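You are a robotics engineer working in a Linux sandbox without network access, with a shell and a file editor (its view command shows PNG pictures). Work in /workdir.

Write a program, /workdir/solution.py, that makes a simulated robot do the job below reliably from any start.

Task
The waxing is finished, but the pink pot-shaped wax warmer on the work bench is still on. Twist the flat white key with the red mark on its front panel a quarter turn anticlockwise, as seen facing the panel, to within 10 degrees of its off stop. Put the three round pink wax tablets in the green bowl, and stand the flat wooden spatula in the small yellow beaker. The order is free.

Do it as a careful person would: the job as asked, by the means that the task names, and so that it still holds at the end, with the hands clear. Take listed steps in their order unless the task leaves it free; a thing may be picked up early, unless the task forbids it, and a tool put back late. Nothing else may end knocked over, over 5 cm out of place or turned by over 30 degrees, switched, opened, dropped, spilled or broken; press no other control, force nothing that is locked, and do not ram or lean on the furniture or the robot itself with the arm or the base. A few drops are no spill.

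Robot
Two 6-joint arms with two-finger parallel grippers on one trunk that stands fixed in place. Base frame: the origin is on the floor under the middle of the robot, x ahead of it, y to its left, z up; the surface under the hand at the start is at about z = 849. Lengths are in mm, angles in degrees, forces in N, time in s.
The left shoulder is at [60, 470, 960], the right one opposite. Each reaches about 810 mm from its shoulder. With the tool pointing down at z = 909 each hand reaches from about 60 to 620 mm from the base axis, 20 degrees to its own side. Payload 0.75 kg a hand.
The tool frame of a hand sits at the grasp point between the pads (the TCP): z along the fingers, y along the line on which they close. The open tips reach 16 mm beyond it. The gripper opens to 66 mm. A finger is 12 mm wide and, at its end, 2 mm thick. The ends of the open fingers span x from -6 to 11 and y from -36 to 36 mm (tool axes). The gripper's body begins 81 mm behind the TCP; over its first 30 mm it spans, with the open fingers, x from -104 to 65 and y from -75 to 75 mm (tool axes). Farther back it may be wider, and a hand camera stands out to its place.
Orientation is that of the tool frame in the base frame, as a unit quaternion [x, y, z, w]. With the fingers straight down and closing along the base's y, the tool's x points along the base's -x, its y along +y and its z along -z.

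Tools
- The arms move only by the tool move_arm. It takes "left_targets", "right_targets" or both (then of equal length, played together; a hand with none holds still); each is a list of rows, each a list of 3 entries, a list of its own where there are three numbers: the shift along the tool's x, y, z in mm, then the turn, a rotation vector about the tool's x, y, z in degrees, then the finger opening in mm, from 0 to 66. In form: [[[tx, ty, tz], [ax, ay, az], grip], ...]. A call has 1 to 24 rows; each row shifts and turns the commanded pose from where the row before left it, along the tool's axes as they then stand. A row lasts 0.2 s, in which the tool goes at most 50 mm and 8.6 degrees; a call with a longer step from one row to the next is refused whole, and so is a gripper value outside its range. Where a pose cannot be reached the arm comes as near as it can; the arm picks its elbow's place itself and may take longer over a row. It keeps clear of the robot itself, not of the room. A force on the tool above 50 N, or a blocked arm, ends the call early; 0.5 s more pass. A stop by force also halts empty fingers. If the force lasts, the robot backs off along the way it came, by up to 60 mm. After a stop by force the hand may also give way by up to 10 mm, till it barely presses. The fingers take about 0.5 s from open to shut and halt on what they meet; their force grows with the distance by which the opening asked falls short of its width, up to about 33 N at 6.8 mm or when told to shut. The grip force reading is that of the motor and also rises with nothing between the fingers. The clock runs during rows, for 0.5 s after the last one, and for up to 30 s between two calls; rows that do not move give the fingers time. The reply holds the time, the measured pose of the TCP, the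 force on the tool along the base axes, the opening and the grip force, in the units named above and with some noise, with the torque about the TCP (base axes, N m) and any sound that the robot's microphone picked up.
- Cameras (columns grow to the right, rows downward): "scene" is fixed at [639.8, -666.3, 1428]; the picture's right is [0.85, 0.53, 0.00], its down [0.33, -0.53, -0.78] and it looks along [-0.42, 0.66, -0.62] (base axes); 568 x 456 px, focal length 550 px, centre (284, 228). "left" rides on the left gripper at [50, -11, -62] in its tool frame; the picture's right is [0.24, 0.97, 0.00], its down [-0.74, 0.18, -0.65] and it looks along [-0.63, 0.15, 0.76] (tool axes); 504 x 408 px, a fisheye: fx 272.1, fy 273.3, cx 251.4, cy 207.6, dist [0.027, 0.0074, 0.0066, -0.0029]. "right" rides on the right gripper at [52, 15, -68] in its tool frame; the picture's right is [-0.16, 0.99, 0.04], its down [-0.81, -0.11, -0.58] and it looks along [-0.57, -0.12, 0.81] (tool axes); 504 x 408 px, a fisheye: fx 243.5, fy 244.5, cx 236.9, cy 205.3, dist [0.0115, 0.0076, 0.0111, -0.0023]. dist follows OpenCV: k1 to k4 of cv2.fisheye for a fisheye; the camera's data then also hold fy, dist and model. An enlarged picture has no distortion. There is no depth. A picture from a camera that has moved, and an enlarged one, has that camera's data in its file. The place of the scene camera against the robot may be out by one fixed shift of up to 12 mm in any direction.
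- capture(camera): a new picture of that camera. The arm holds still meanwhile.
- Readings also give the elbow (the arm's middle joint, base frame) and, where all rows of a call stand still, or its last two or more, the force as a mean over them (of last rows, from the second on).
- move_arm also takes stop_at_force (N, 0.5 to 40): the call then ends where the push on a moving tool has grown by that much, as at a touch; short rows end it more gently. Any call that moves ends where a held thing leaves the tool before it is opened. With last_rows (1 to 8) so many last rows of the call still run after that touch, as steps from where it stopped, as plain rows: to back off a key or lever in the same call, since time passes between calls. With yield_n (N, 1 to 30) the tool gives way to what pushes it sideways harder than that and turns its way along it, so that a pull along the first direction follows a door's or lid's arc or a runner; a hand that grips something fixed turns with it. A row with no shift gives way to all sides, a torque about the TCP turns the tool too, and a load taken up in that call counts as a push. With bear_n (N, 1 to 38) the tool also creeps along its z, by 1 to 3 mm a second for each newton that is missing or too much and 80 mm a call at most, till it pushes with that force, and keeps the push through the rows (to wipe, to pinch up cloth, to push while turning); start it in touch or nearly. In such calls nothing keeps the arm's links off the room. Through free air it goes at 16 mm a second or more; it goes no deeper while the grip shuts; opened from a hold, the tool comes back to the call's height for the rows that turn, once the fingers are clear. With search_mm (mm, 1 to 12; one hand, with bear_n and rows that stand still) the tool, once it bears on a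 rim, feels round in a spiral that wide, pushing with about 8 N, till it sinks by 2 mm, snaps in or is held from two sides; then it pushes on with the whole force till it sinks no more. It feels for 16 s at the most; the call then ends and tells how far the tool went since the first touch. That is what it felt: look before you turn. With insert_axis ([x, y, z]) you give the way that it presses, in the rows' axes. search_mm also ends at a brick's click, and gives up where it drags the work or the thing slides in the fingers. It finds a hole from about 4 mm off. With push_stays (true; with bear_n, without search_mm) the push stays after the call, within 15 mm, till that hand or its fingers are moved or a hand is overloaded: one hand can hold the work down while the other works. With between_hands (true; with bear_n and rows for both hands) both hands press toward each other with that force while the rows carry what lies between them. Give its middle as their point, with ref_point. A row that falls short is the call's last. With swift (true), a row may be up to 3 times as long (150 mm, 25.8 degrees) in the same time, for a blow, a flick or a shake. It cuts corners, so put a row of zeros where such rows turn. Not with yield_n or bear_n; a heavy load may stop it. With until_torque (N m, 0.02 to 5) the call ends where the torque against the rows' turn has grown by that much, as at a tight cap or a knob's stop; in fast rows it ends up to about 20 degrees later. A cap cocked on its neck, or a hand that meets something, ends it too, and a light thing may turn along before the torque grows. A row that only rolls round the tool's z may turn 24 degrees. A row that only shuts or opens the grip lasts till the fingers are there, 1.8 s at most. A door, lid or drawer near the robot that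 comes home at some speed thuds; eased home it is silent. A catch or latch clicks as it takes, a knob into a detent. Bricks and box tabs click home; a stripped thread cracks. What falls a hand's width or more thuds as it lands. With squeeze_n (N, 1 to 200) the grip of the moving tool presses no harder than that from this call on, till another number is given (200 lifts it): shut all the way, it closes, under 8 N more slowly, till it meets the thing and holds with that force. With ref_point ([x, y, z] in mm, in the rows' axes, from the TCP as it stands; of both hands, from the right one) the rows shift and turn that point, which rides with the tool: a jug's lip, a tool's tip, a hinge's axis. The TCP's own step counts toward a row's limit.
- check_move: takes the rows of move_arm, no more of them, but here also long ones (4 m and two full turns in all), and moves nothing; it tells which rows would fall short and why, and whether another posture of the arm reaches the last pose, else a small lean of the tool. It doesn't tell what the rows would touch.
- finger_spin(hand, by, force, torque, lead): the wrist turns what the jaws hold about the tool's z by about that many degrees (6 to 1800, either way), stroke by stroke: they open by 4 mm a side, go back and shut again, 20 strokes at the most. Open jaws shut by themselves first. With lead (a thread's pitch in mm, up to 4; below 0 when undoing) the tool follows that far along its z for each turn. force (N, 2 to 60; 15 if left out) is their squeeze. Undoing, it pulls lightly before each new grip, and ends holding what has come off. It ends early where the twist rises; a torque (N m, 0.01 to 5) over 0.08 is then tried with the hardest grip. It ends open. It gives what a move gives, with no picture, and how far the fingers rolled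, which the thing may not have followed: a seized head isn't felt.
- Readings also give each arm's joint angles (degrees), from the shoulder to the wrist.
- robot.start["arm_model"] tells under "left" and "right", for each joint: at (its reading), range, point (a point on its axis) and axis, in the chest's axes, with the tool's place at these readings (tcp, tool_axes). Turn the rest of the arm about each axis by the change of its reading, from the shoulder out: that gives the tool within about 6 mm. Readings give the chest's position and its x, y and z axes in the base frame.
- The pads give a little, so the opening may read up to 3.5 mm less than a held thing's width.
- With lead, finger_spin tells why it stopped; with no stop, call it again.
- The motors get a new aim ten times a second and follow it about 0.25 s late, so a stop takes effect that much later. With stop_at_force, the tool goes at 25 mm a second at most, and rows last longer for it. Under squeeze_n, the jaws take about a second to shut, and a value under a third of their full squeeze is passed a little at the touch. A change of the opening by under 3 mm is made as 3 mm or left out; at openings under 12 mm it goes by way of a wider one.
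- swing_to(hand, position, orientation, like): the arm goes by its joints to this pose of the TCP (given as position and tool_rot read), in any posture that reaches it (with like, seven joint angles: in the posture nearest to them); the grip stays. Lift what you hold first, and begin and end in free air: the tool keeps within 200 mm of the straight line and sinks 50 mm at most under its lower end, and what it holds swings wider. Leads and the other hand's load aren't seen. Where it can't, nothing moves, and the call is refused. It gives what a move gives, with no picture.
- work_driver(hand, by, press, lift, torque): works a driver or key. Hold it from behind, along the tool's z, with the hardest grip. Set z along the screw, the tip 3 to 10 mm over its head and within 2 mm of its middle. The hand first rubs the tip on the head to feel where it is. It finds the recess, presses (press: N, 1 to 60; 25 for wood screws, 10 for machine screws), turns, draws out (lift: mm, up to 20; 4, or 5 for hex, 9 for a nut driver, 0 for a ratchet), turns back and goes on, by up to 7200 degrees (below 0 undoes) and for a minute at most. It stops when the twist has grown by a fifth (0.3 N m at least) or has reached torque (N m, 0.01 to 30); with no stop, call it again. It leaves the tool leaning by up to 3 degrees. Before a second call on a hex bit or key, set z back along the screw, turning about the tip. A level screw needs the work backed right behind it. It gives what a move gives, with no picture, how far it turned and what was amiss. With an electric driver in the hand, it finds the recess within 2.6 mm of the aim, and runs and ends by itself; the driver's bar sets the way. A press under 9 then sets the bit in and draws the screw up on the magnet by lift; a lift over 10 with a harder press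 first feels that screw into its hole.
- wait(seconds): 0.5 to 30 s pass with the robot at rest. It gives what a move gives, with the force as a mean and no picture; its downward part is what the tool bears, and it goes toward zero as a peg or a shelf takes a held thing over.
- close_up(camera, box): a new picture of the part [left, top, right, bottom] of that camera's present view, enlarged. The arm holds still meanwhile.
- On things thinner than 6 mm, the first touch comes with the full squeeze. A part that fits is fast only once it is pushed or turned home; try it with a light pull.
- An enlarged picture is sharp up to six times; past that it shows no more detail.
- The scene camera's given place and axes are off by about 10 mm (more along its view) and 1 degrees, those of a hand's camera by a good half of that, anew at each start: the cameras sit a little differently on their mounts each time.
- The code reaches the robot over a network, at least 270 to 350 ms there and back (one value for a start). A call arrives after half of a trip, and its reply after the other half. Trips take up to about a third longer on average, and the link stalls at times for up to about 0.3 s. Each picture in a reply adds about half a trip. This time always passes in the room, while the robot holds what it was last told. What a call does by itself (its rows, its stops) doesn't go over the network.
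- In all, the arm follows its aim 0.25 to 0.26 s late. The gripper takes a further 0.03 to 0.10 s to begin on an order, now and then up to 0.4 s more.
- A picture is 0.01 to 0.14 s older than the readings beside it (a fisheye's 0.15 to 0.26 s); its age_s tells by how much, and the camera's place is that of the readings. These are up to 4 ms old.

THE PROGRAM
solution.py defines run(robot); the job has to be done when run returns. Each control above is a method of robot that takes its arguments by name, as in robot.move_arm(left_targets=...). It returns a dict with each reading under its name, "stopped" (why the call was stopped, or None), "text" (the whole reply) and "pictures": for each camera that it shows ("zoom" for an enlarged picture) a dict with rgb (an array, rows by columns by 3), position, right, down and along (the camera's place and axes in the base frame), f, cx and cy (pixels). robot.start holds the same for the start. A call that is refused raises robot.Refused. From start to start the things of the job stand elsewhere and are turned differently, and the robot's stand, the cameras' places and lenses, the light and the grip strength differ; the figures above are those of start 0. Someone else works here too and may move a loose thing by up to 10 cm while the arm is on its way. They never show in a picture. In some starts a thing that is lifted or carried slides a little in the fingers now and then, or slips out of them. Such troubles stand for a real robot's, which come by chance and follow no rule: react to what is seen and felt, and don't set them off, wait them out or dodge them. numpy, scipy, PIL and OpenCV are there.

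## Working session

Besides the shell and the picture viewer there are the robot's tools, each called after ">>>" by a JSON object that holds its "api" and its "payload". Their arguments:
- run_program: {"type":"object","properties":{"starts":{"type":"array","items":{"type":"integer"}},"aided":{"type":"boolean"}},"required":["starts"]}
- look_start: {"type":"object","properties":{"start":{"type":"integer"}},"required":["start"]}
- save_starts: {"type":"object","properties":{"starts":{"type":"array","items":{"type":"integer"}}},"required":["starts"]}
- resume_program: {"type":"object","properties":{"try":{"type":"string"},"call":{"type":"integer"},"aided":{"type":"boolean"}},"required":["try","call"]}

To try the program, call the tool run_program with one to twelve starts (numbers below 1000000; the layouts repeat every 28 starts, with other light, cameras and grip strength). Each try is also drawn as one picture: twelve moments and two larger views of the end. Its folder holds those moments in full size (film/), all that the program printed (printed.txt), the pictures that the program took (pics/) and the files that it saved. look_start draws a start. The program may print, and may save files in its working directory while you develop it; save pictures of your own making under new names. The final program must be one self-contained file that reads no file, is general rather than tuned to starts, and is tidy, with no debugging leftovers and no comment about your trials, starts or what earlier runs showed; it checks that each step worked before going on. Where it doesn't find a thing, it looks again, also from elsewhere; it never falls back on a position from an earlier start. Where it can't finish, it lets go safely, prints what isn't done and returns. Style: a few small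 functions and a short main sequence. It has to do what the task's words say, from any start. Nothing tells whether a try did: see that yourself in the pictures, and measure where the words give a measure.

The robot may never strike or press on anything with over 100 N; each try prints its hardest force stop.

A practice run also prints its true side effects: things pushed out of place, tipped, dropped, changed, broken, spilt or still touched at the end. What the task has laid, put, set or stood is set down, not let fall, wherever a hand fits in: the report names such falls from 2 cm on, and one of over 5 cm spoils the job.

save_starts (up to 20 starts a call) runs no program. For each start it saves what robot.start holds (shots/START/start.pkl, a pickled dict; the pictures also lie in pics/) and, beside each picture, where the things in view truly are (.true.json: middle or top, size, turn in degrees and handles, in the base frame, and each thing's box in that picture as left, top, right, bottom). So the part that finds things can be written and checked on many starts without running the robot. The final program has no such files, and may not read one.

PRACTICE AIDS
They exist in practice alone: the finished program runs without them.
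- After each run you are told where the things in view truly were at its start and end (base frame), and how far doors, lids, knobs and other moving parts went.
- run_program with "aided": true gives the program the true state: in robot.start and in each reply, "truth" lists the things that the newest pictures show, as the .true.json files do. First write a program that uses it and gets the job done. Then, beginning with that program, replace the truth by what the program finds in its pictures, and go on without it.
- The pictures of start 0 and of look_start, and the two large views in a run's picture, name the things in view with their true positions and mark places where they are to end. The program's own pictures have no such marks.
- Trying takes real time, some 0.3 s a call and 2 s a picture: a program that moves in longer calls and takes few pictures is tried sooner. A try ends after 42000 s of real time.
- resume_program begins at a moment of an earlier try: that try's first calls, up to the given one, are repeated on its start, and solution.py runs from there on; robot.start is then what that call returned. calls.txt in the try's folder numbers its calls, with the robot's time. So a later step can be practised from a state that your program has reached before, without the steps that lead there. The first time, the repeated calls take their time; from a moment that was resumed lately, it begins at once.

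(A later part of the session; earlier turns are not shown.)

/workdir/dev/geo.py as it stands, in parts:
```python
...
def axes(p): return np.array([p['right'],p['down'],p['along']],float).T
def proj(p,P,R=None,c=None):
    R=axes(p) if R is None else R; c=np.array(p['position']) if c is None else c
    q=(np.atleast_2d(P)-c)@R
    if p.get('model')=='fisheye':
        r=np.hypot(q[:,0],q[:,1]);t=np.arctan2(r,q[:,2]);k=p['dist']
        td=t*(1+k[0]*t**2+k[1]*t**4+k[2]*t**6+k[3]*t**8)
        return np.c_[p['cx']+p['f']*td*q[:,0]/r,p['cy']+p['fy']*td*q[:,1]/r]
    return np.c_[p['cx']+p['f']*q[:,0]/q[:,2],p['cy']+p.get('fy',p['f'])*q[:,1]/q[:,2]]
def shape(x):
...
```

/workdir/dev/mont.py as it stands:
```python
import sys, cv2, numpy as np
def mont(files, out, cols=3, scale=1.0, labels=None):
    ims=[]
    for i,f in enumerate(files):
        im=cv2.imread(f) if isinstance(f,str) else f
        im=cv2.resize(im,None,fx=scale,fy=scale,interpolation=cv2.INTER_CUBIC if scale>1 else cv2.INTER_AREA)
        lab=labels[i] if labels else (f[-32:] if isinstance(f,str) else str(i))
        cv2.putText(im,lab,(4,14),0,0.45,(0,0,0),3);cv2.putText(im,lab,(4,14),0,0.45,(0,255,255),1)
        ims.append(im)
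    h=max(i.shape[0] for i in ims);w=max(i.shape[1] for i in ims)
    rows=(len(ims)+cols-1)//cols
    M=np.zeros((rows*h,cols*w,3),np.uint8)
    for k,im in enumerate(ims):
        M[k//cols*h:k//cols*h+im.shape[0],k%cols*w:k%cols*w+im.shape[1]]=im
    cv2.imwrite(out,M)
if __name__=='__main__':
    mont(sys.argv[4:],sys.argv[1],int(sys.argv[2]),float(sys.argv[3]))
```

View /workdir/runs/003_start7/film.png

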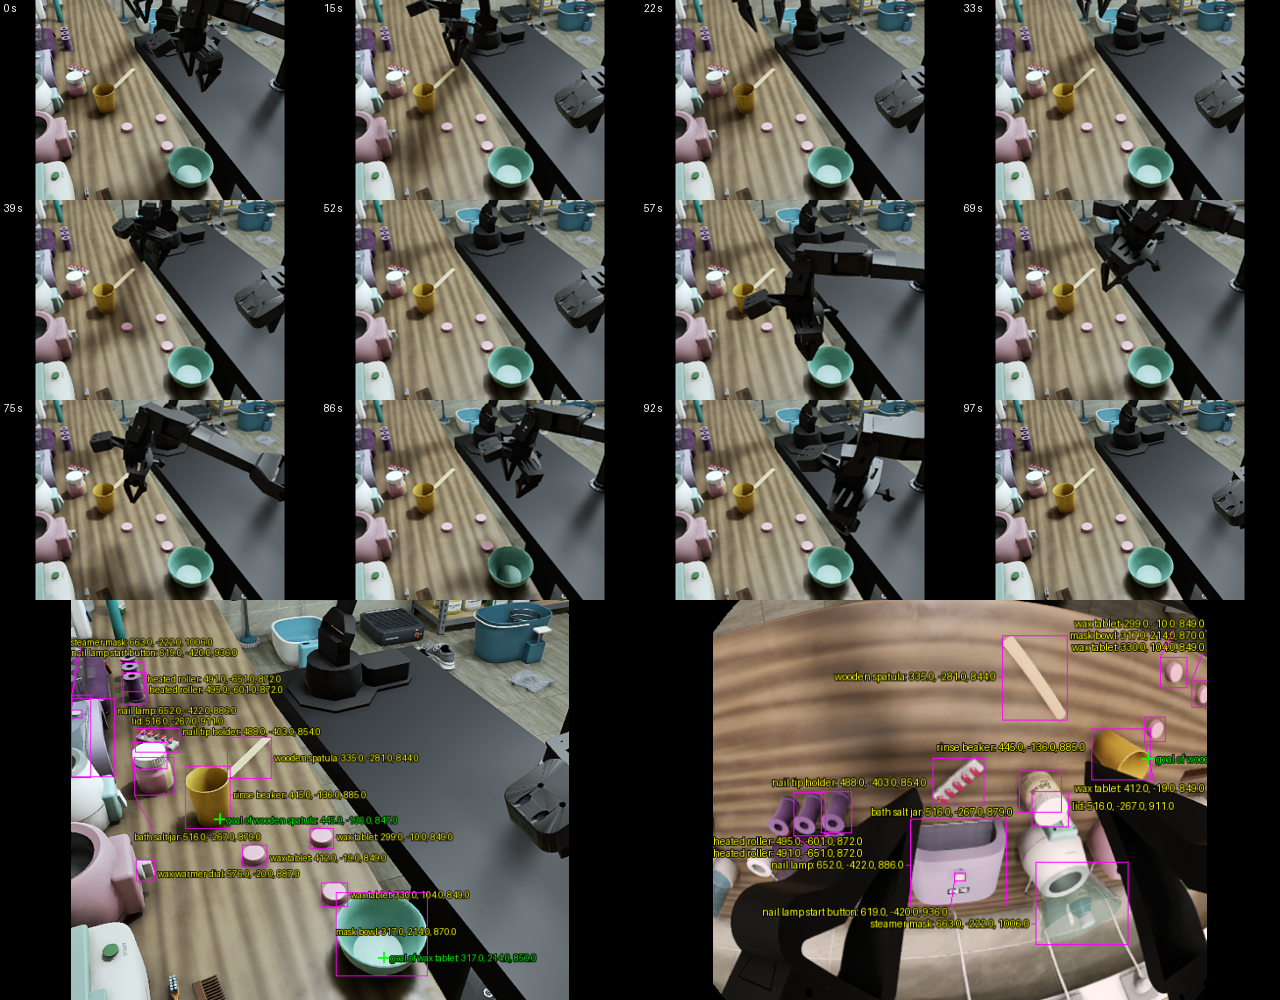

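```bash
cd /workdir; cat >> dev/geo.py <<'E'
def fk(model,q,full=False):
    R=np.eye(3);t=np.zeros(3);ax=[];pt=[]
    for a,p,q0,qi in zip(model['axis'],model['point'],model['at'],q):
        a=np.array(a);p=np.array(p)+[0,0,960]
        ax.append(R@a);pt.append(R@p+t)
        if not a.any(): continue
        Q=Rot.from_rotvec(a/np.linalg.norm(a)*(qi-q0),degrees=True).as_matrix()
        t=R@(p-Q@p)+t;R=R@Q
    T=Rot.from_matrix(np.array(model['tool_axes']).T).as_matrix()
    out=R@(np.array(model['tcp'])+[0,0,960])+t,R@T
    return out+(np.array(ax),np.array(pt)) if full else out
def boxobs(p,things):
    h,w=p['rgb'].shape[:2];obs=[]
    dark=p['rgb'].max(2)<45
    for x in things:
        b=x.get('box')
        if b is None or 'centre' not in x: continue
        if isinstance(b,dict): b=list(b.values())[0]
        b=np.array(b,float)
        if b[0]<2 or b[1]<2 or b[2]>w-2 or b[3]>h-2: continue
        i=b.astype(int)
        if dark[i[1]:i[3],i[0]:i[2]].mean()>.05: continue
        if x['name'] in('comb','wooden spatula'): continue
        S=shape(x)
        if S is not None: obs.append((S,b))
        elif 'moves' in x and 'lid' not in x['name']: obs.append((np.array([x['centre']],float),b))
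    return obs
def boxres(p,obs,R,c):
    o=[]
    for S,b in obs:
        u=proj(p,S,R,c)
        o+=list((u.min(0)+u.max(0))/2-(b[:2]+b[2:])/2)
    return o
E
cat > dev/fit1.py <<'E'
import sys;sys.path.insert(0,'dev')
from geo import *
np.set_printoptions(precision=1,suppress=True,linewidth=200)
L=pickle.load(open(sys.argv[1]+'/log.pkl','rb'))
st=L[0][4]
for hand in('right','left'):
    M=st['arm_model'][hand];V=[]
    for a,b in zip(L,L[1:]):
        if b[0]=='pic' and b[1]==hand:
            p=b[4]['pictures'][hand];m=a[4]
            tp=np.array(m[hand+'_position']);tR=Rot.from_quat(m[hand+'_tool_rot']).as_matrix()
            q=np.array(m[hand+'_joint angles'])
            fp,fR,ax,pt=fk(M,q,True)
            V.append((p,q,boxobs(p,b[4]['truth']),fp,fR))
            if len(V)<5: print(fp-tp,(p['position']-tp)@tR,Rot.from_matrix(tR.T@axes(p)).as_rotvec(degrees=True),q,len(V[-1][2]))
    def pose(v,p,q,fp,fR):
        cp=(p['position']-fp)@fR+v[9:12];cR=Rot.from_rotvec(v[6:9],degrees=True).as_matrix()@fR.T@axes(p)
        dq=np.insert(v[:6],2,0)
        tp,tR=fk(M,q+dq)
        return tR@cR,tp+tR@cp+v[12:15],tp+v[12:15],tR
    def res(v,sb):
        o=[]
        for p,q,obs,fp,fR in V: o+=boxres(p,obs,*pose(v,p,q,fp,fR)[:2])
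        return np.r_[o,v[:6]/10,v[6:9]/2,v[9:12]/10,v[12:]/sb]
    for sb in(.01,30):
        r=least_squares(res,np.zeros(15),loss='soft_l1',args=(sb,))
        print(hand,r.x,np.sqrt(np.mean(r.fun**2)),np.median(abs(r.fun)))
    for p,q,obs,fp,fR in V:
        R,c,tp,tR=pose(r.x,p,q,fp,fR)
        print(tp-fp,Rot.from_matrix(tR@fR.T).as_rotvec(degrees=True),np.array(boxres(p,obs,R,c)))
E
python3 dev/fit1.py runs/003_start7
```

```text
[-0.2  0.1  0.4] [ 49.9   5.1 -64.3] [-24.3 -36.1  98.1] [54.4 23.7  0.  62.1 -0.8 84.6 78.7] 0
[-0.4  0.1 -0.2] [ 50.2   5.  -64.1] [-24.3 -36.2  98.2] [ 33.8  -4.8   0.   97.5  23.6  66.5 -33. ] 0
[-0.2  0.2  0.1] [ 50.1   5.3 -63.9] [-24.2 -36.3  98.1] [ 58.   43.    0.   16.7 -11.3 103.5  68.2] 0
[-0.2  0.2  0.2] [ 50.    5.1 -64. ] [-24.2 -36.2  98.2] [56.2  5.7  0.  91.6 -7.8 72.2 58.2] 0
right [0. 0. 0. 0. 0. 0. 0. 0. 0. 0. 0. 0. 0. 0. 0.] 0.0 0.0
right [0. 0. 0. 0. 0. 0. 0. 0. 0. 0. 0. 0. 0. 0. 0.] 0.0 0.0
[0. 0. 0.] [0. 0. 0.] []
[0. 0. 0.] [0. 0. 0.] []
[0. 0. 0.] [0. 0. 0.] []
[0. 0. 0.] [0. 0. 0.] []
[0. 0. 0.] [0. 0. 0.] []
[0. 0. 0.] [0. 0. 0.] []
[0. 0. 0.] [0. 0. 0.] []
[0. 0. 0.] [0. 0. 0.] []
[0. 0. 0.] [0. 0. 0.] []
[0. 0. 0.] [0. 0. 0.] []
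[0. 0. 0.] [0. 0. 0.] []
[0. 0. 0.] [0. 0. 0.] []
[0. 0. 0.] [0. 0. 0.] []
[0. 0. 0.] [0. 0. 0.] []
[-0.2 -0.3  0.1] [ 50.1 -12.2 -65.7] [-27.5 -21.8  74.3] [45.7 -4.4  0.  87.7  2.8 82.9 44.9] 0
[ 0.1 -0.3 -0.4] [ 49.8 -12.3 -65.4] [-27.5 -21.7  74.3] [ 38.9  11.9   0.   80.6 -13.   91.4  22.5] 0
[-0.4 -0.2  0.4] [ 49.5 -12.  -65.9] [-27.5 -21.6  74.4] [ 53.2 -21.6   0.  104.  -11.8  78.7  33.9] 0
[ 0.3  0.1 -0.1] [ 49.5 -12.  -66. ] [-27.5 -21.7  74.3] [34.2  5.8  0.  83.6  2.3 88.4 -2.9] 0
left [0. 0. 0. 0. 0. 0. 0. 0. 0. 0. 0. 0. 0. 0. 0.] 0.0 0.0
left [0. 0. 0. 0. 0. 0. 0. 0. 0. 0. 0. 0. 0. 0. 0.] 0.0 0.0
[0. 0. 0.] [0. 0. 0.] []
[0. 0. 0.] [0. 0. 0.] []
[0. 0. 0.] [0. 0. 0.] []
[0. 0. 0.] [0. 0. 0.] []
[0. 0. 0.] [0. 0. 0.] []
[0. 0. 0.] [0. 0. 0.] []
[0. 0. 0.] [0. 0. 0.] []
[0. 0. 0.] [0. 0. 0.] []
[0. 0. 0.] [0. 0. 0.] []
[0. 0. 0.] [0. 0. 0.] []
[0. 0. 0.] [0. 0. 0.] []
[0. 0. 0.] [0. 0. 0.] []
[0. 0. 0.] [0. 0. 0.] []
[0. 0. 0.] [0. 0. 0.] []
```

```bash
cd /workdir; python3 - <<'E'
import pickle
L=pickle.load(open('runs/003_start7/log.pkl','rb'))
for b in L:
    if b[0]=='pic': print(b[4]['truth'][:3],b[4]['taken']);break
E
python3 dev/mont.py view/a.png 3 1 runs/003_start7/pics/0{06,08,11,13}_right.png $(ls runs/003_start7/pics/*zoom*.png); ls runs/003_start7/pics/*.png | xargs -n1 basename | tr '\n' ' '
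```

```text
[{'name': 'wax warmer dial', 'centre': [576.0, -20.0, 887.0], 'handles': [[570.0, -20.0, 887.0]], 'moves': 'turns', 'axis': [1.0, -0.07, 0.0], 'pivot': [585.0, -21.0, 887.0], 'now': 90.0, 'shut_open': [0.0, 180.0]}, {'name': 'wax tablet', 'centre': [330.0, 104.0, 849.0], 'size': [39.0, 39.0, 13.0], 'yaw': -108.0, 'tilt': 0, 'foot_top_z': [843.0, 856.0]}, {'name': 'mask bowl', 'centre': [317.0, 214.0, 870.0], 'size': [116.0, 113.0, 56.0], 'yaw': -8.0, 'tilt': 0, 'foot_top_z': [843.0, 898.0]}] 
000_left.png 000_right.png 000_scene.png 006_right.png 008_right.png 011_right.png 013_right.png 016_right.png 018_right.png 021_right.png 023_right.png 026_right.png 028_right.png 031_right.png 033_right.png 036_right.png 038_right.png 039_zoom.png 043_left.png 046_left.png 048_left.png 051_left.png 053_left.png 056_left.png 058_left.png 061_left.png 063_left.png 066_left.png 068_left.png 071_left.png 073_left.png 076_left.png 077_zoom.png 079_scene.png 
```

View /workdir/view/a.png

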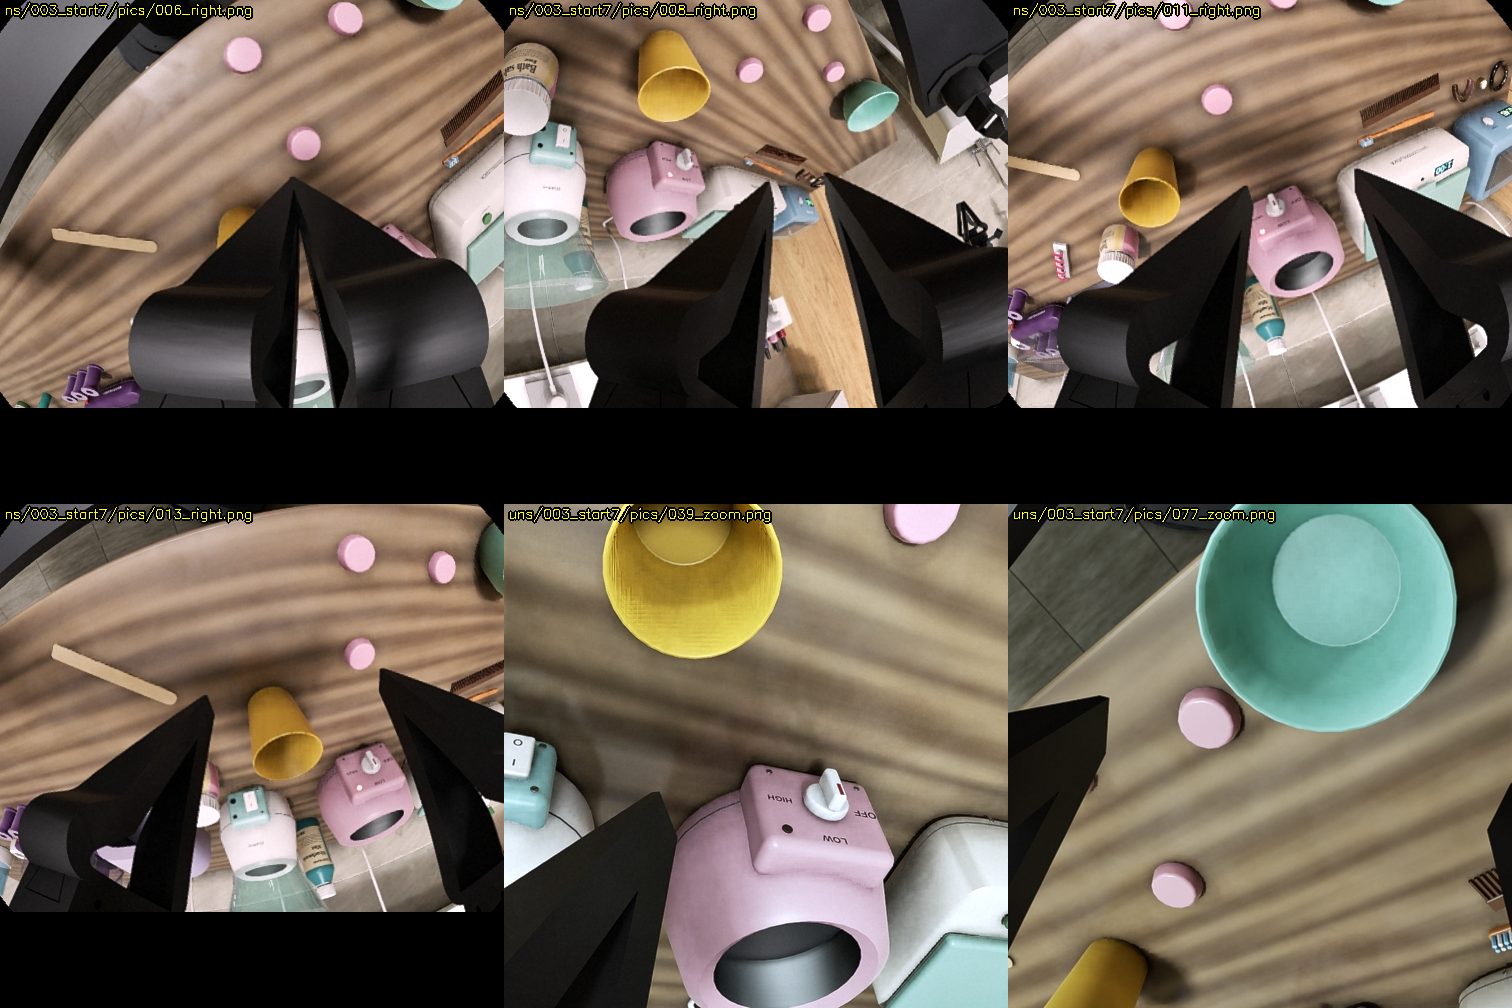

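```bash
cd /workdir; cat > dev/fit2.py <<'E'
import sys,time;sys.path.insert(0,'dev')
from geo import *
np.set_printoptions(precision=1,suppress=True,linewidth=200)
def rays(p,uv):
    x=(np.atleast_2d(uv)-[p['cx'],p['cy']])/[p['f'],p.get('fy',p['f'])]
    if p.get('model')=='fisheye':
        td=np.linalg.norm(x,axis=1)+1e-9;t=td.copy();k=p['dist']
        for _ in range(10): t=td/(1+k[0]*t**2+k[1]*t**4+k[2]*t**6+k[3]*t**8)
        return np.c_[x*(np.sin(t)/td)[:,None],np.cos(t)]
    v=np.c_[x,np.ones(len(x))];return v/np.linalg.norm(v,axis=1)[:,None]
sift=cv2.SIFT_create(1500,contrastThreshold=.015,enable_precise_upscale=True)
def feats(p):
    g=cv2.cvtColor(p['rgb'],cv2.COLOR_RGB2GRAY)
    dark=cv2.morphologyEx((g<45).astype(np.uint8),cv2.MORPH_OPEN,np.ones((9,9)))
    k,d=sift.detectAndCompute(g,1-cv2.dilate(dark,np.ones((15,15))))
    uv=np.array([x.pt for x in k]);return uv,rays(p,uv),np.sqrt(d/d.sum(1)[:,None])
def tablets(p):
    lab=cv2.cvtColor(p['rgb'],cv2.COLOR_RGB2LAB).astype(float)-[0,128,128]
    m=((lab[...,1]-lab[...,2]>6)&(lab[...,1]>10)).astype(np.uint8)
    n,l,s,c=cv2.connectedComponentsWithStats(m)
    return c[(s[:,4]>100)&(s[:,4]<4000)&(s[:,4]>.7*s[:,2]*s[:,3])&(s[:,1]>0)&(s[:,0]>0)]
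if __name__=='__main__':
  L=pickle.load(open(sys.argv[1]+'/log.pkl','rb'))
  st=L[0][4]
  T=np.array([x['centre'] for x in st['truth'] if x['name']=='wax tablet'])
  for hand in('right','left'):
    M=st['arm_model'][hand];V=[]
    for a,b in zip(L,L[1:]):
        if b[0]=='pic' and b[1]==hand:
            p=b[4]['pictures'][hand];m=a[4]
            q=np.array(m[hand+'_joint angles'])
            fp,fR,ax,pt=fk(M,q,True)
            tau=np.einsum('ij,ij->i',ax,np.cross((fp-pt)/1000,m[hand+'_force'])+m[hand+'_ft_torque'])
            V.append((p,q,feats(p),fp,fR,tau,ax,pt))
    I=[];J=[];A=[];B=[]
    bf=cv2.BFMatcher()
    for i in range(len(V)):
        for j in range(i):
            fi,fj=V[i][2],V[j][2]
            mm=np.array([(a.queryIdx,a.trainIdx) for a,b in bf.knnMatch(fi[2],fj[2],k=2) if a.distance<.7*b.distance])
            if len(mm)<15: continue
            mm=mm[np.linalg.norm(fi[0][mm[:,0]]-fj[0][mm[:,1]],axis=1)>3]
            a,b=fi[1][mm[:,0]],fj[1][mm[:,1]]
            E,ok=cv2.findEssentialMat(a[:,:2]/a[:,2:],b[:,:2]/b[:,2:],np.eye(3),cv2.RANSAC,.999,.006)
            ok=ok.ravel()>0
            I+=[i]*ok.sum();J+=[j]*ok.sum();A+=list(a[ok]);B+=list(b[ok])
    I,J,A,B=map(np.array,(I,J,A,B));print(len(I),'matches')
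    def poses(v):
        out=[]
        for k,(p,q,f,fp,fR,tau,ax,pt) in enumerate(V):
            cp=(p['position']-fp)@fR+v[9:12];cR=Rot.from_rotvec(v[6:9],degrees=True).as_matrix()@fR.T@axes(p)
            grav=np.einsum('ij,ij->i',ax,np.cross(fp-fR[:,2]*120-fR[:,0]*20-pt,[0,0,-1]))/[1,500,1,300,80,80,20]
            dq=np.insert(v[:6],2,0)+np.insert(v[12:18],2,0)*grav+np.insert(v[18:24],2,0)*np.sign(tau)
            tp,tR=fk(M,q+dq)
            tR=Rot.from_rotvec(v[24+6*k:27+6*k],degrees=True).as_matrix()@tR;tp=tp+v[27+6*k:30+6*k]
            out.append((tR@cR,tp+tR@cp,tp,tR))
        return [np.array(x) for x in zip(*out)]
    def res(u,S):
        v=S.copy();v[S>0]*=u
        R,c,_,_=poses(v)
        a=np.einsum('nij,nj->ni',R[I],A);b=np.einsum('nij,nj->ni',R[J],B);t=c[I]-c[J]
        na,nb=np.cross(t,a),np.cross(t,b)
        e=(na*b).sum(1)/np.sqrt((na**2).sum(1)+(nb**2).sum(1))
        return np.r_[e*260/.7,u]
    for name,S in(('offs',[5]*6+[1]*3+[5]*3+[0]*12+[0]*6*len(V)),('grav',[5]*6+[1]*3+[5]*3+[0]+[2]*5+[0]*6+[0]*6*len(V)),('back',[5]*6+[1]*3+[5]*3+[0]+[2]*5+[.5]*6+[0]*6*len(V)),('free',[5]*6+[1]*3+[5]*3+[0]+[2]*5+[0]*6+[.3,.3,.3,1,1,1]*len(V))):
        S=np.array(S,float)
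        r=least_squares(res,np.zeros((S>0).sum()),loss='soft_l1',args=(S,),max_nfev=25)
        v=S.copy();v[S>0]*=r.x
        print(hand,name,v[:6],v[6:12],v[12:18],v[18:24],'med px %.2f'%(np.median(abs(r.fun))*.7))
        R,c,tp,tR=poses(v)
        errs=[]
        for k,x in enumerate(V):
            uv=tablets(x[0]);o=[]
            for d in rays(x[0],uv)@R[k].T if len(uv) else []:
                P=c[k]+d*(T[0,2]-c[k,2])/d[2];e=P-T;i=np.linalg.norm(e,axis=1).argmin()
                if np.linalg.norm(e[i])<45: o+=list(e[i,:2]);errs.append((i,c[k],d))
            if name=='free': print('  ',tp[k]-x[3],Rot.from_matrix(tR[k]@x[4].T).as_rotvec(degrees=True),v[24+6*k:30+6*k],np.array(o))
        for i in range(3):
            Ms=[(np.eye(3)-np.outer(d,d),c_) for j,c_,d in errs if j==i]
            if len(Ms)>2:
                P=np.linalg.solve(sum(m for m,_ in Ms),sum(m@c_ for m,c_ in Ms));print('     tab',P-T[i],'rms %.1f'%np.median([np.linalg.norm(m@(P-c_)) for m,c_ in Ms]),end='')
        print()
E
time python3 dev/fit2.py runs/003_start7
```

```text
2673 matches
right offs [ 0.   0.6 -1.1 10.1 -1.9 -2.3] [ 0.7  0.4  0.1  7.8 -3.2 -3.5] [0. 0. 0. 0. 0. 0.] [0. 0. 0. 0. 0. 0.] med px 0.35
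     tab [-24.   22.8  -6.3] rms 0.9     tab [-17.5  22.8  -6.7] rms 0.6     tab [-17.7  26.4  -2.6] rms 1.0
right grav [ 0.  -0.1  4.2 10.2 -2.4 -2.2] [ 0.7 -0.1 -0.  10.5 -2.8 -4.1] [ 0.  -0.  -3.9  0.2  0.9 -0.9] [0. 0. 0. 0. 0. 0.] med px 0.36
     tab [-27.6  19.8  -3.1] rms 1.0     tab [-21.1  20.2  -4.4] rms 0.7     tab [-21.8  23.4   1. ] rms 1.2
right back [ 0.  -0.2  5.  10.3 -2.4 -2.3] [ 0.6 -0.2 -0.1 11.2 -3.4 -5.8] [ 0.  -0.2 -4.6  0.   1.  -0.8] [-0.   0.   0.  -0.  -0.1 -0. ] med px 0.36
     tab [-29.1  18.7   0.3] rms 0.9     tab [-22.2  19.6  -1.9] rms 0.7     tab [-23.   22.8   3.8] rms 1.2
right free [-4.1 -1.   4.2 10.  -2.8 -2.1] [ 0.8 -0.   0.  10.  -1.9 -2.2] [ 0.   0.5 -3.3  0.4  1.1 -0.7] [0. 0. 0. 0. 0. 0.] med px 0.25
   [5.8 4.1 4.6] [ 8.   6.1 -1.7] [ 0.  -0.  -0.2 -0.1  0.1 -0.1] [15.  -2.3 13.5  2.5 10.4  1.4]
   [10.6  2.6 19.8] [ 9.3  1.9 -3.9] [ 0.  -0.2 -0.  -1.  -0.2  0.6] [ 13.4  -5.6  10.9  -6.5  15.2 -10.1]
   [ 1.  18.1 -3.9] [5.7 5.4 3.6] [-0.1 -0.3  0.4 -8.3 16.7 -2.2] [11.   4.3]
   [1.2 6.3 0.3] [ 7.4  6.4 -3.3] [-0.2 -0.1 -0.1  0.9  1.4 -0.5] [11.3 -1.3 12.7 -7.2  7.9 -2.3]
   [4.2 4.2 9.6] [8.6 4.6 0.3] [ 0.2  0.  -0.1  0.2 -0.2  0.4] [13.8 -2.2 11.7 -3.4 15.7 -5.8]
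   [6.9 0.7 5.7] [ 8.   5.2 -3.3] [-0.1  0.   0.   0.5 -0.2  0.1] [14.9 -8.5 10.6 -4.7]
   [2.3 7.1 8.9] [ 9.3  2.2 -1.4] [ 0.  -0.1  0.   0.3 -0.5 -0.8] [13.1 -5.5 14.6 -9.8 10.6 -7. ]
   [ 1.6  4.2 -0.3] [ 7.3  6.3 -1.4] [-0.2 -0.  -0.  -0.6  0.8 -0.3] [13.1 -2.5 10.2 -3.4 14.7 -7.3]
   [ 0.6  7.7 11.1] [ 8.7  3.2 -2.1] [-0.   0.   0.1  0.1 -0.1  0.2] [10.3 -5.1 11.8 -9.5  8.3 -6.3]
   [ 2.4 -3.3 -4.4] [ 5.2  8.5 -1.6] [-0.1  0.4  0.3  0.1 -2.2  2.5] [11.5 -4.4  8.1 -2.1]
   [ 2.2  3.1 -1.8] [ 6.8  7.8 -1.7] [-0.   0.3 -0.1  0.5 -0.5  1. ] [11.3 -0.1 12.8 -4.2  8.7 -1.2]
   [ 0.9 12.2  5.8] [ 9.8  2.9 -2.9] [ 0.   0.1 -0.1  0.2 -0.1 -0.2] [ 11.7  -5.8  13.7 -10.5]
   [ 1.9 11.8  4.9] [10.   2.2 -2. ] [-0.  -0.   0.  -0.4  1.1 -0.8] [13.4 -6.1 11.1 -6.6]
   [5.7 1.7 4. ] [8.7 4.4 0.7] [ 0.3  0.  -0.3  0.3 -0.9  0.3] [17.  -5.5 12.7 -3.2]
     tab [16.   2.7 -9.5] rms 0.4     tab [13.2  3.  -8.9] rms 0.5     tab [14.5  1.9 -9.6] rms 0.6
2554 matches
left offs [ 0.  -0.   0.1  1.4  0.2 -2.6] [ 0.1 -0.5  0.4  2.  -1.1 -4.2] [0. 0. 0. 0. 0. 0.] [0. 0. 0. 0. 0. 0.] med px 0.23
     tab [-4.3 -2.7 -2.8] rms 0.3     tab [-5.3 -2.5 -3.2] rms 0.2     tab [-4.9 -2.6 -3.1] rms 0.2
left grav [-0.  -0.4  0.4  1.4  0.2 -2.6] [ 0.2 -0.5  0.4  1.8 -0.9 -3.4] [ 0.   0.3 -0.   0.2  0.1 -0. ] [0. 0. 0. 0. 0. 0.] med px 0.23
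     tab [-5.1 -1.2 -2.8] rms 0.3     tab [-6.  -0.9 -3.4] rms 0.3     tab [-5.4 -1.3 -3.8] rms 0.2
left back [ 0.  -0.6  0.4  1.3  0.2 -2.7] [ 0.2 -0.5  0.3  1.8 -0.9 -3.1] [ 0.   0.4 -0.   0.2  0.1 -0. ] [ 0.  -0.1  0.1  0.  -0.   0. ] med px 0.24
     tab [-5.2 -0.6 -2.4] rms 0.3     tab [-5.9 -0.4 -3.4] rms 0.4     tab [-5.5 -0.7 -3.7] rms 0.3
left free [ 0.1  0.6  0.5  1.4  0.2 -2.2] [ 0.3 -0.1  0.1  0.4 -0.7  0.4] [ 0.   0.4 -0.3  0.3  0.5  0.4] [0. 0. 0. 0. 0. 0.] med px 0.28
   [ -4.8  -6.  -12. ] [ 0.4  1.1 -2.2] [ 0.  -0.5  0.2 -1.  -2.1 -4.7] [ -8.9   9.4 -11.1   2.  -16.6  12.2]
   [-2.9 -3.6 -7. ] [-0.1  3.2 -2.4] [-0.   0.7 -0.2  1.1  0.3  1.8] [-6.1  5.5]
   [-4.  -3.4 -4.6] [ 1.2  2.  -2.2] [ 0.2  0.3  0.   0.1 -0.   2.7] [-11.4  12.4 -12.2   6.6 -18.1  16.2]
   [-3.9 -4.  -7.3] [-0.2  1.8 -2.3] [ 0.1 -0.   0.  -0.6  0.   0.1] []
   [-3.8 -1.6 -7.4] [ 0.9  1.2 -2. ] [-0.4  0.1  0.1  0.3  0.5  0.2] [-13.    7.  -11.7  14.4 -20.   18.1]
   [ -4.4  -2.8 -10.2] [ 1.3  1.6 -2. ] [-0.   0.   0.2 -0.7  0.8  0.4] [-12.9  11.5]
   [ -4.   -4.6 -12.5] [ 1.5  1.4 -2.1] [ 0.1 -0.3  0.1  0.4 -1.2 -2.5] [-11.1  -1.1 -17.    7.9]
   [ -4.8  -3.5 -11.7] [ 1.1  2.  -2.4] [ 0.1  0.   0.1  0.1 -0.4  0.1] [-12.7   5.4]
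   [ -5.7  -4.  -11.5] [ 0.8  2.3 -2.2] [ 0.1  0.1  0.1 -1.  -0.9 -1.3] [ -5.3   9.  -13.6  12.3]
   [-4.3 -1.3 -9.8] [ 1.3  3.  -2.5] [-0.2  0.6 -0.2 -0.2  2.6  2.8] []
   [-3.8 -1.3 -6.9] [-0.1  1.8 -2.4] [-0.2 -0.1 -0.3  0.6  1.8 -0.2] [ -8.8  16.6 -10.2   8.8]
   [-3.9 -1.5 -8.8] [ 0.9  1.8 -2.2] [-0.1  0.1 -0.1  1.5  0.  -0. ] [-13.5   6.1 -14.8  -2.  -22.5   8.3]
   [ -4.5  -4.8 -12. ] [ 1.2  1.2 -2.7] [ 0.1 -0.3  0.2 -0.6 -0.8 -0.2] [-12.4   3.8]
   [-2.5 -3.7 -6.1] [-0.7  1.6 -2.4] [-0.3 -0.  -0.1  0.3  0.2 -0.5] [ -9.4   8.8 -14.9  19.3]
     tab [ -7.   -1.  -15.3] rms 0.6     tab [ -7.1  -0.  -15.9] rms 0.4     tab [ -7.3   0.5 -18.9] rms 0.5
real	0m18.574s
user	0m27.420s
sys	0m0.180s
```

```bash
cd /workdir; cat > dev/tips.py <<'E'
import sys;sys.path.insert(0,'dev')
from fit2 import *
from mont import mont
out=[];ims=[]
for s in range(40):
    d=pickle.load(open(f'shots/{s}/start.pkl','rb'))
    for c in('left','right'):
        p=d['pictures'][c];Rt=Rot.from_quat(d[c+'_tool_rot']).as_matrix()
        cp=(p['position']-d[c+'_position'])@Rt;cR=Rt.T@axes(p)
        # resample on the plane z=16
        xs=np.arange(25,-25,-.25);ys=np.arange(-55,55,.25)
        X,Y=np.meshgrid(xs,ys,indexing='ij')
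        uv=proj(p,np.c_[X.ravel(),Y.ravel(),0*X.ravel()+16],cR,cp).reshape(X.shape+(2,)).astype(np.float32)
        im=cv2.remap(p['rgb'],uv,None,cv2.INTER_LINEAR)
        g=cv2.GaussianBlur(im[...,0],(0,0),1);th=(np.percentile(g,3)+np.median(g))/2*.8
        m=g<th;t=[]
        n,l=cv2.connectedComponents(m.astype(np.uint8))
        for sg in(-1,1):
            k=np.bincount(l[-1][(ys*sg>20)&m[-1]]).argmax()
            mm=(l==k);top=mm&(X>X[mm].max()-.6)
            t.append([X[mm].max(),Y[top].mean()])
        t=np.array(t)
        out.append([t[:,0].mean(),t[:,1].mean(),t[1,1]-t[0,1],t[1,0]-t[0,0]])
        if s<6: ims.append(im[...,::-1])
out=np.array(out);np.set_printoptions(precision=2);print(np.median(out,0),out.mean(0),out.std(0),out.min(0),out.max(0))
mont(ims,'view/a.png',3,1)
for s in range(28):
    try:
        t={}
        for c in('scene','left','right'):
            for x in json.load(open(f'shots/{s}/pics/000_{c}.true.json'))['things']:
                if 'centre' in x: t[(x['name'],tuple(x['centre']))]=x
    except: continue
    D=[x for x in t.values() if x['name']=='wax warmer dial'][0];a=np.array(D['axis']);R=np.array([a,np.cross([0,0,1],a),[0,0,1]])
    print(s,' '.join(f"{x['name'].split()[-1][:3]}{(R@(np.array(x['centre'])-D['centre']))[:2].astype(int).tolist()}".replace(' ','') for x in sorted(t.values(),key=lambda x:x['name']) if x['name'] in('bath salt jar','nail tip holder','wax tablet','mask bowl','wooden spatula','rinse beaker')))
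E
python3 dev/tips.py
```

```text
Traceback (most recent call last):
  File "/workdir/dev/tips.py", line 19, in <module>
    k=np.bincount(l[-1][(ys*sg>20)&m[-1]]).argmax()
ValueError: attempt to get argmax of an empty sequence
```

View /workdir/view/a.png

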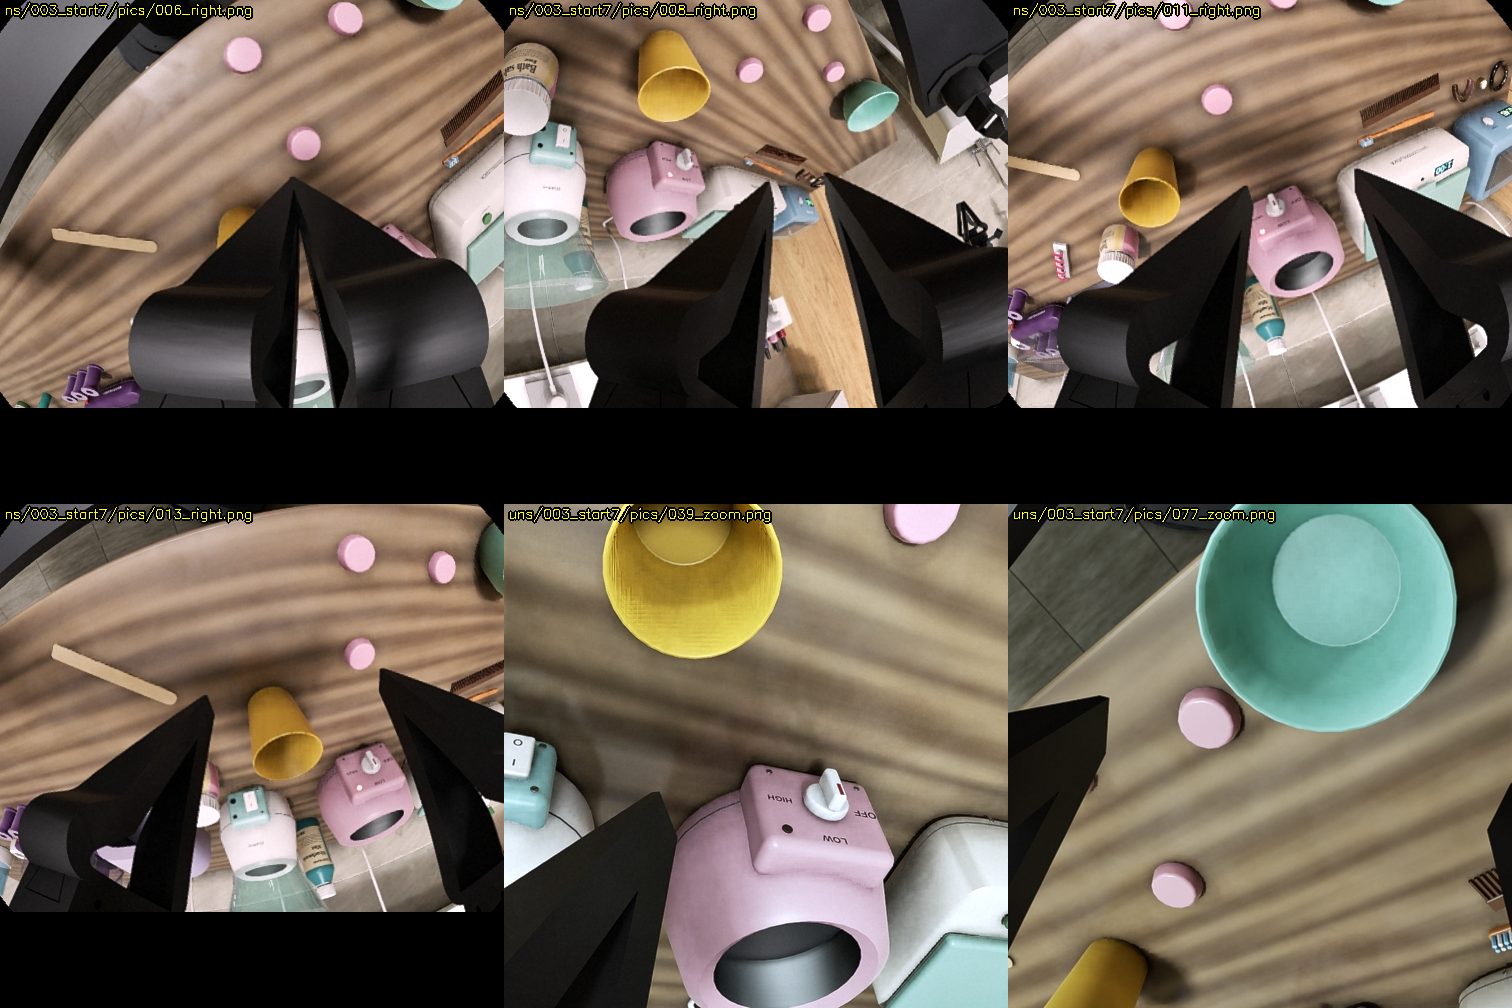

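```bash
cd /workdir; python3 - <<'E'
s=open('dev/tips.py').read()
s=s.replace("        for sg in(-1,1):\n","        if not(m[-1][ys>15].any() and m[-1][ys<-15].any()): continue\n        for sg in(-1,1):\n").replace("ys*sg>20","ys*sg>15").replace("th=(np.percentile(g,3)+np.median(g))/2*.8","th=60")
open('dev/tips.py','w').write(s)
E
python3 dev/tips.py
```

```text
[ 9.12 -0.99 66.85  0.25] [ 8.16 -1.24 65.4  -0.99] [5.63 4.5  7.77 8.87] [ -6.62 -11.66  44.18 -32.75] [17.88  8.14 77.33 15.5 ]
0 jar[-41,-206] bow[-198,251] hol[-48,-344] bea[-210,-335] tab[-87,120] tab[-199,59] tab[-184,-28] spa[-236,-250]
1 jar[-57,-244] bow[-202,270] bea[-179,-337] tab[-120,72] tab[-209,56] tab[-117,-28] spa[-241,-43]
2 jar[-62,-279] bow[-256,284] bea[-258,-284] tab[-73,130] tab[-306,119] tab[-231,-11] spa[-116,-97]
3 jar[-58,-205] bow[-233,314] bea[-297,-224] tab[-84,102] tab[-305,69] tab[-138,39] spa[-187,-111]
5 jar[-46,-247] bow[-187,279] bea[-218,-240] tab[-155,162] tab[-232,70] tab[-80,32] spa[-137,-131]
6 jar[-31,-255] bow[-251,290] hol[-50,-365] bea[-125,-275] tab[-293,132] tab[-164,-13] tab[-73,55] spa[-223,-138]
7 jar[-42,-251] bow[-275,215] hol[-61,-389] bea[-122,-125] tab[-254,106] tab[-277,-9] tab[-164,-10] spa[-222,-277]
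8 jar[-32,-236] bow[-248,352] hol[-69,-339] bea[-187,-378] tab[-95,219] tab[-278,38] tab[-114,-3] spa[-256,-232]
9 bow[-220,285] tab[-87,30] tab[-307,151] tab[-153,139] spa[-113,-97]
10 jar[-44,-222] bow[-277,185] bea[-184,-229] tab[-181,64] tab[-261,48] tab[-154,-55] spa[-270,-124]
11 jar[-58,-253] bow[-146,201] bea[-158,-104] tab[-83,33] tab[-261,13] tab[-166,84] spa[-266,-155]
12 jar[-54,-247] bow[-222,299] bea[-87,-151] tab[-97,88] tab[-266,141] tab[-306,-71] spa[-190,-261]
14 jar[-32,-241] bow[-130,297] bea[-204,-260] tab[-243,54] tab[-308,132] tab[-123,43] spa[-250,-118]
15 jar[-55,-206] bow[-272,277] bea[-219,-352] tab[-197,126] tab[-117,18] tab[-252,-10] spa[-273,-144]
16 jar[-48,-219] bow[-151,241] bea[-278,-297] tab[-217,127] tab[-269,60] tab[-132,84] spa[-208,-165]
18 jar[-57,-231] bow[-193,316] bea[-194,-347] tab[-277,178] tab[-183,180] tab[-143,52] spa[-255,-17]
19 jar[-52,-249] bow[-276,257] hol[-69,-383] bea[-192,-302] tab[-132,216] tab[-306,113] tab[-168,-44] spa[-293,-172]
20 jar[-30,-238] bow[-208,240] bea[-131,-288] tab[-123,122] tab[-245,117] tab[-232,-5] spa[-221,-109]
21 jar[-38,-214] bow[-159,246] bea[-228,-339] tab[-75,37] tab[-277,100] tab[-309,35] spa[-308,-91]
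22 jar[-75,-234] bow[-264,326] hol[-50,-358] bea[-249,-256] tab[-97,32] tab[-268,27] tab[-175,-126] spa[-274,-75]
25 jar[-70,-269] bow[-242,245] hol[-31,-365] bea[-272,-247] tab[-93,182] tab[-231,-54] tab[-124,46] spa[-114,-122]
26 jar[-28,-263] bow[-144,266] hol[-34,-410] bea[-128,-214] tab[-167,95] tab[-155,-26] tab[-87,-43] spa[-260,-120]
27 jar[-29,-316] bow[-148,186] hol[-52,-419] bea[-127,-333] tab[-93,43] tab[-289,54] tab[-189,-74] spa[-245,-188]
```

```bash
cd /workdir; cat > dev/kin.py <<'E'
import numpy as np
from scipy.spatial.transform import Rotation as Rot
def E(seq,a): return Rot.from_euler(seq,a,degrees=True).as_matrix()
class K:
    def __init__(s,m):
        p=np.array(m['point']);s.sh=p[1]+[0,0,960]
        s.u,s.f,s.h=[np.linalg.norm(a) for a in(p[3]-p[1],p[5]-p[3],m['tcp']-p[5])]
    def fk(s,q):
        A=E('ZY',q[:2]);B=E('ZY',[q[0],q[1]+q[2]]);C=B@E('ZYZ',q[3:])
        return s.sh+A[:,2]*s.u+B[:,2]*s.f+C[:,2]*s.h,C
    def ik(s,p,R):
        w=p-R[:,2]*s.h-s.sh;d=np.linalg.norm(w)
        e=np.arccos(np.clip((d*d-s.u**2-s.f**2)/2/s.u/s.f,-1,1))
        q=np.degrees([np.arctan2(w[1],w[0]),np.arccos(w[2]/d)-np.arctan2(s.f*np.sin(e),s.u+s.f*np.cos(e)),e])
        return np.r_[q,Rot.from_matrix(E('ZY',[q[0],q[1]+q[2]]).T@R).as_euler('ZYZ',degrees=True)]
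E
python3 - <<'E'
import sys,pickle;sys.path.insert(0,'dev')
from kin import *
np.set_printoptions(precision=2,suppress=True,linewidth=200)
L=pickle.load(open('runs/003_start7/log.pkl','rb'))
k=K(L[0][4]['arm_model']['left']);print(k.u,k.f,k.h)
q0=None
for e in L:
    if e[0]=='move' and e[1]=='left':
        o=e[4];qc=k.ik(e[2],Rot.from_quat(e[3]).as_matrix());qm=k.ik(np.array(o['left_position']),Rot.from_quat(o['left_tool_rot']).as_matrix())
        if q0 is not None: print(np.round(qc-q0),qm-qc,o['left_joint angles'],qm.round(1) if o['time_s']<60 else '')
        q0=qc
    if e[0]=='move':
        x={a:b for a,b in e[4].items() if not a.startswith(('left_','right_','chest','text','truth','time','pict','stopped')) and 'allow' not in a}
        if x: print(x)
E
```

```text
305.8242305638976 300.0435468394546 199.81423873187816
[0. 0. 0. 0. 0. 0.] [-0.    0.   -0.    0.    0.    0.11] [59.8, 10.9, 0.0, 71.4, -0.1, 98.5, 59.7] [-59.8  22.1  60.2  -0.   98.4 -59.7]
[ 34. -37.  31.   0.   6.  34.] [ 0.62  0.35 -0.15 -0.32 -0.34  0.54] [24.7, -26.1, 0.0, 101.9, 0.4, 104.1, 24.8] [-24.7 -14.9  90.7  -0.3 104.1 -24.8]
{'right hand out of reach, approached as far as the arm can': 'row 12 (row 12: the arm is stretched; short by 9.0 mm and 3.0 degrees)'}
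[-21.  23. -14.  -2. -22. -20.] [ 0.68 -0.47 -0.2  -0.5   0.87  0.64] [45.7, -4.4, 0.0, 87.7, 2.8, 82.9, 44.9] [-45.7   6.9  76.4  -2.8  83.  -45. ]
[ 7. 16. -8. 16.  9. 23.] [-0.04 -0.72  0.3  -0.77 -0.07  0.18] [38.9, 11.9, 0.0, 80.6, -13.0, 91.4, 22.5] [-38.9  23.1  69.4  13.1  91.5 -22.5]
[-14. -35.  24.  -2. -13. -11.] [-0.05  0.9  -0.19 -0.38 -0.12 -0.02] [53.2, -21.6, 0.0, 104.0, -11.8, 78.7, 33.9] 
[ 19.  29. -22. -14.  10.  37.] [ 0.22 -0.73  1.05 -0.55 -0.54  0.28] [34.2, 5.8, 0.0, 83.6, 2.3, 88.4, -2.9] 
[-23. -28.  28.   5. -28.   3.] [ 0.47  0.65  0.08 -0.57 -0.08  0.72] [56.6, -20.7, 0.0, 110.8, -2.8, 60.5, -6.6] 
[  5.  25. -32.   7.   9.  -8.] [ 0.17 -0.6   0.46 -0.52 -0.48  0.55] [51.5, 3.3, 0.0, 78.8, -10.3, 69.6, 1.2] 
[-10.  -0.  -2.   2.  10. -47.] [ 0.25 -0.36  0.53  0.01  0.01  0.51] [61.2, 3.4, 0.0, 76.4, -12.3, 79.9, 48.5] 
[  7.  30. -32.  -3.  12.  17.] [ 0.15 -0.73  0.81 -0.16 -0.61  0.13] [54.6, 33.4, 0.0, 44.7, -9.2, 91.4, 31.5] 
[  4. -18.  25.   4.  -5.  10.] [-0.26  1.61  0.01 -0.25 -0.01 -0.42] [51.3, 18.1, 0.0, 69.4, -12.7, 87.3, 22.2] 
[ -6.  12. -21.  13.   6. -24.] [ 0.1  -0.84  0.69 -0.73 -0.24  0.2 ] [57.2, 27.6, 0.0, 49.4, -25.6, 93.1, 46.0] 
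[ 15. -34.  52. -26. -15.  21.] [-0.09  1.19 -0.44 -0.28  0.15 -0.02] [42.3, -4.1, 0.0, 100.8, 0.4, 78.5, 25.6] 
[-24.  13. -16.   5.  -1. -38.] [ 0.21 -0.62  0.3  -0.15  0.12  0.23] [65.7, 6.8, 0.0, 86.0, -4.8, 77.0, 63.3] 
[ 13.  37. -74.  -2.  30.  45.] [-1.08 -3.01  5.41  0.29 -1.98 -3.98] [54.2, 42.7, 0.0, 14.8, -2.8, 105.7, 22.6] 
{'left hand out of reach, approached as far as the arm can': 'row 6 (row 6: the arm is stretched; short by 19.0 mm and 3.0 degrees)'}
[ 19. -47.  73. -10. -10.  39.] [-1.68 -3.51  6.56 -0.72 -2.63 -4.6 ] [35.6, -6.0, 0.0, 90.8, 8.7, 94.4, -16.1] 
[  9. -24.  18.   8.   7. -46.] [-3.82 -4.63  5.   -1.25  0.11 -6.31] [29.1, -31.0, 0.0, 107.0, 1.3, 104.6, 31.5] 
```

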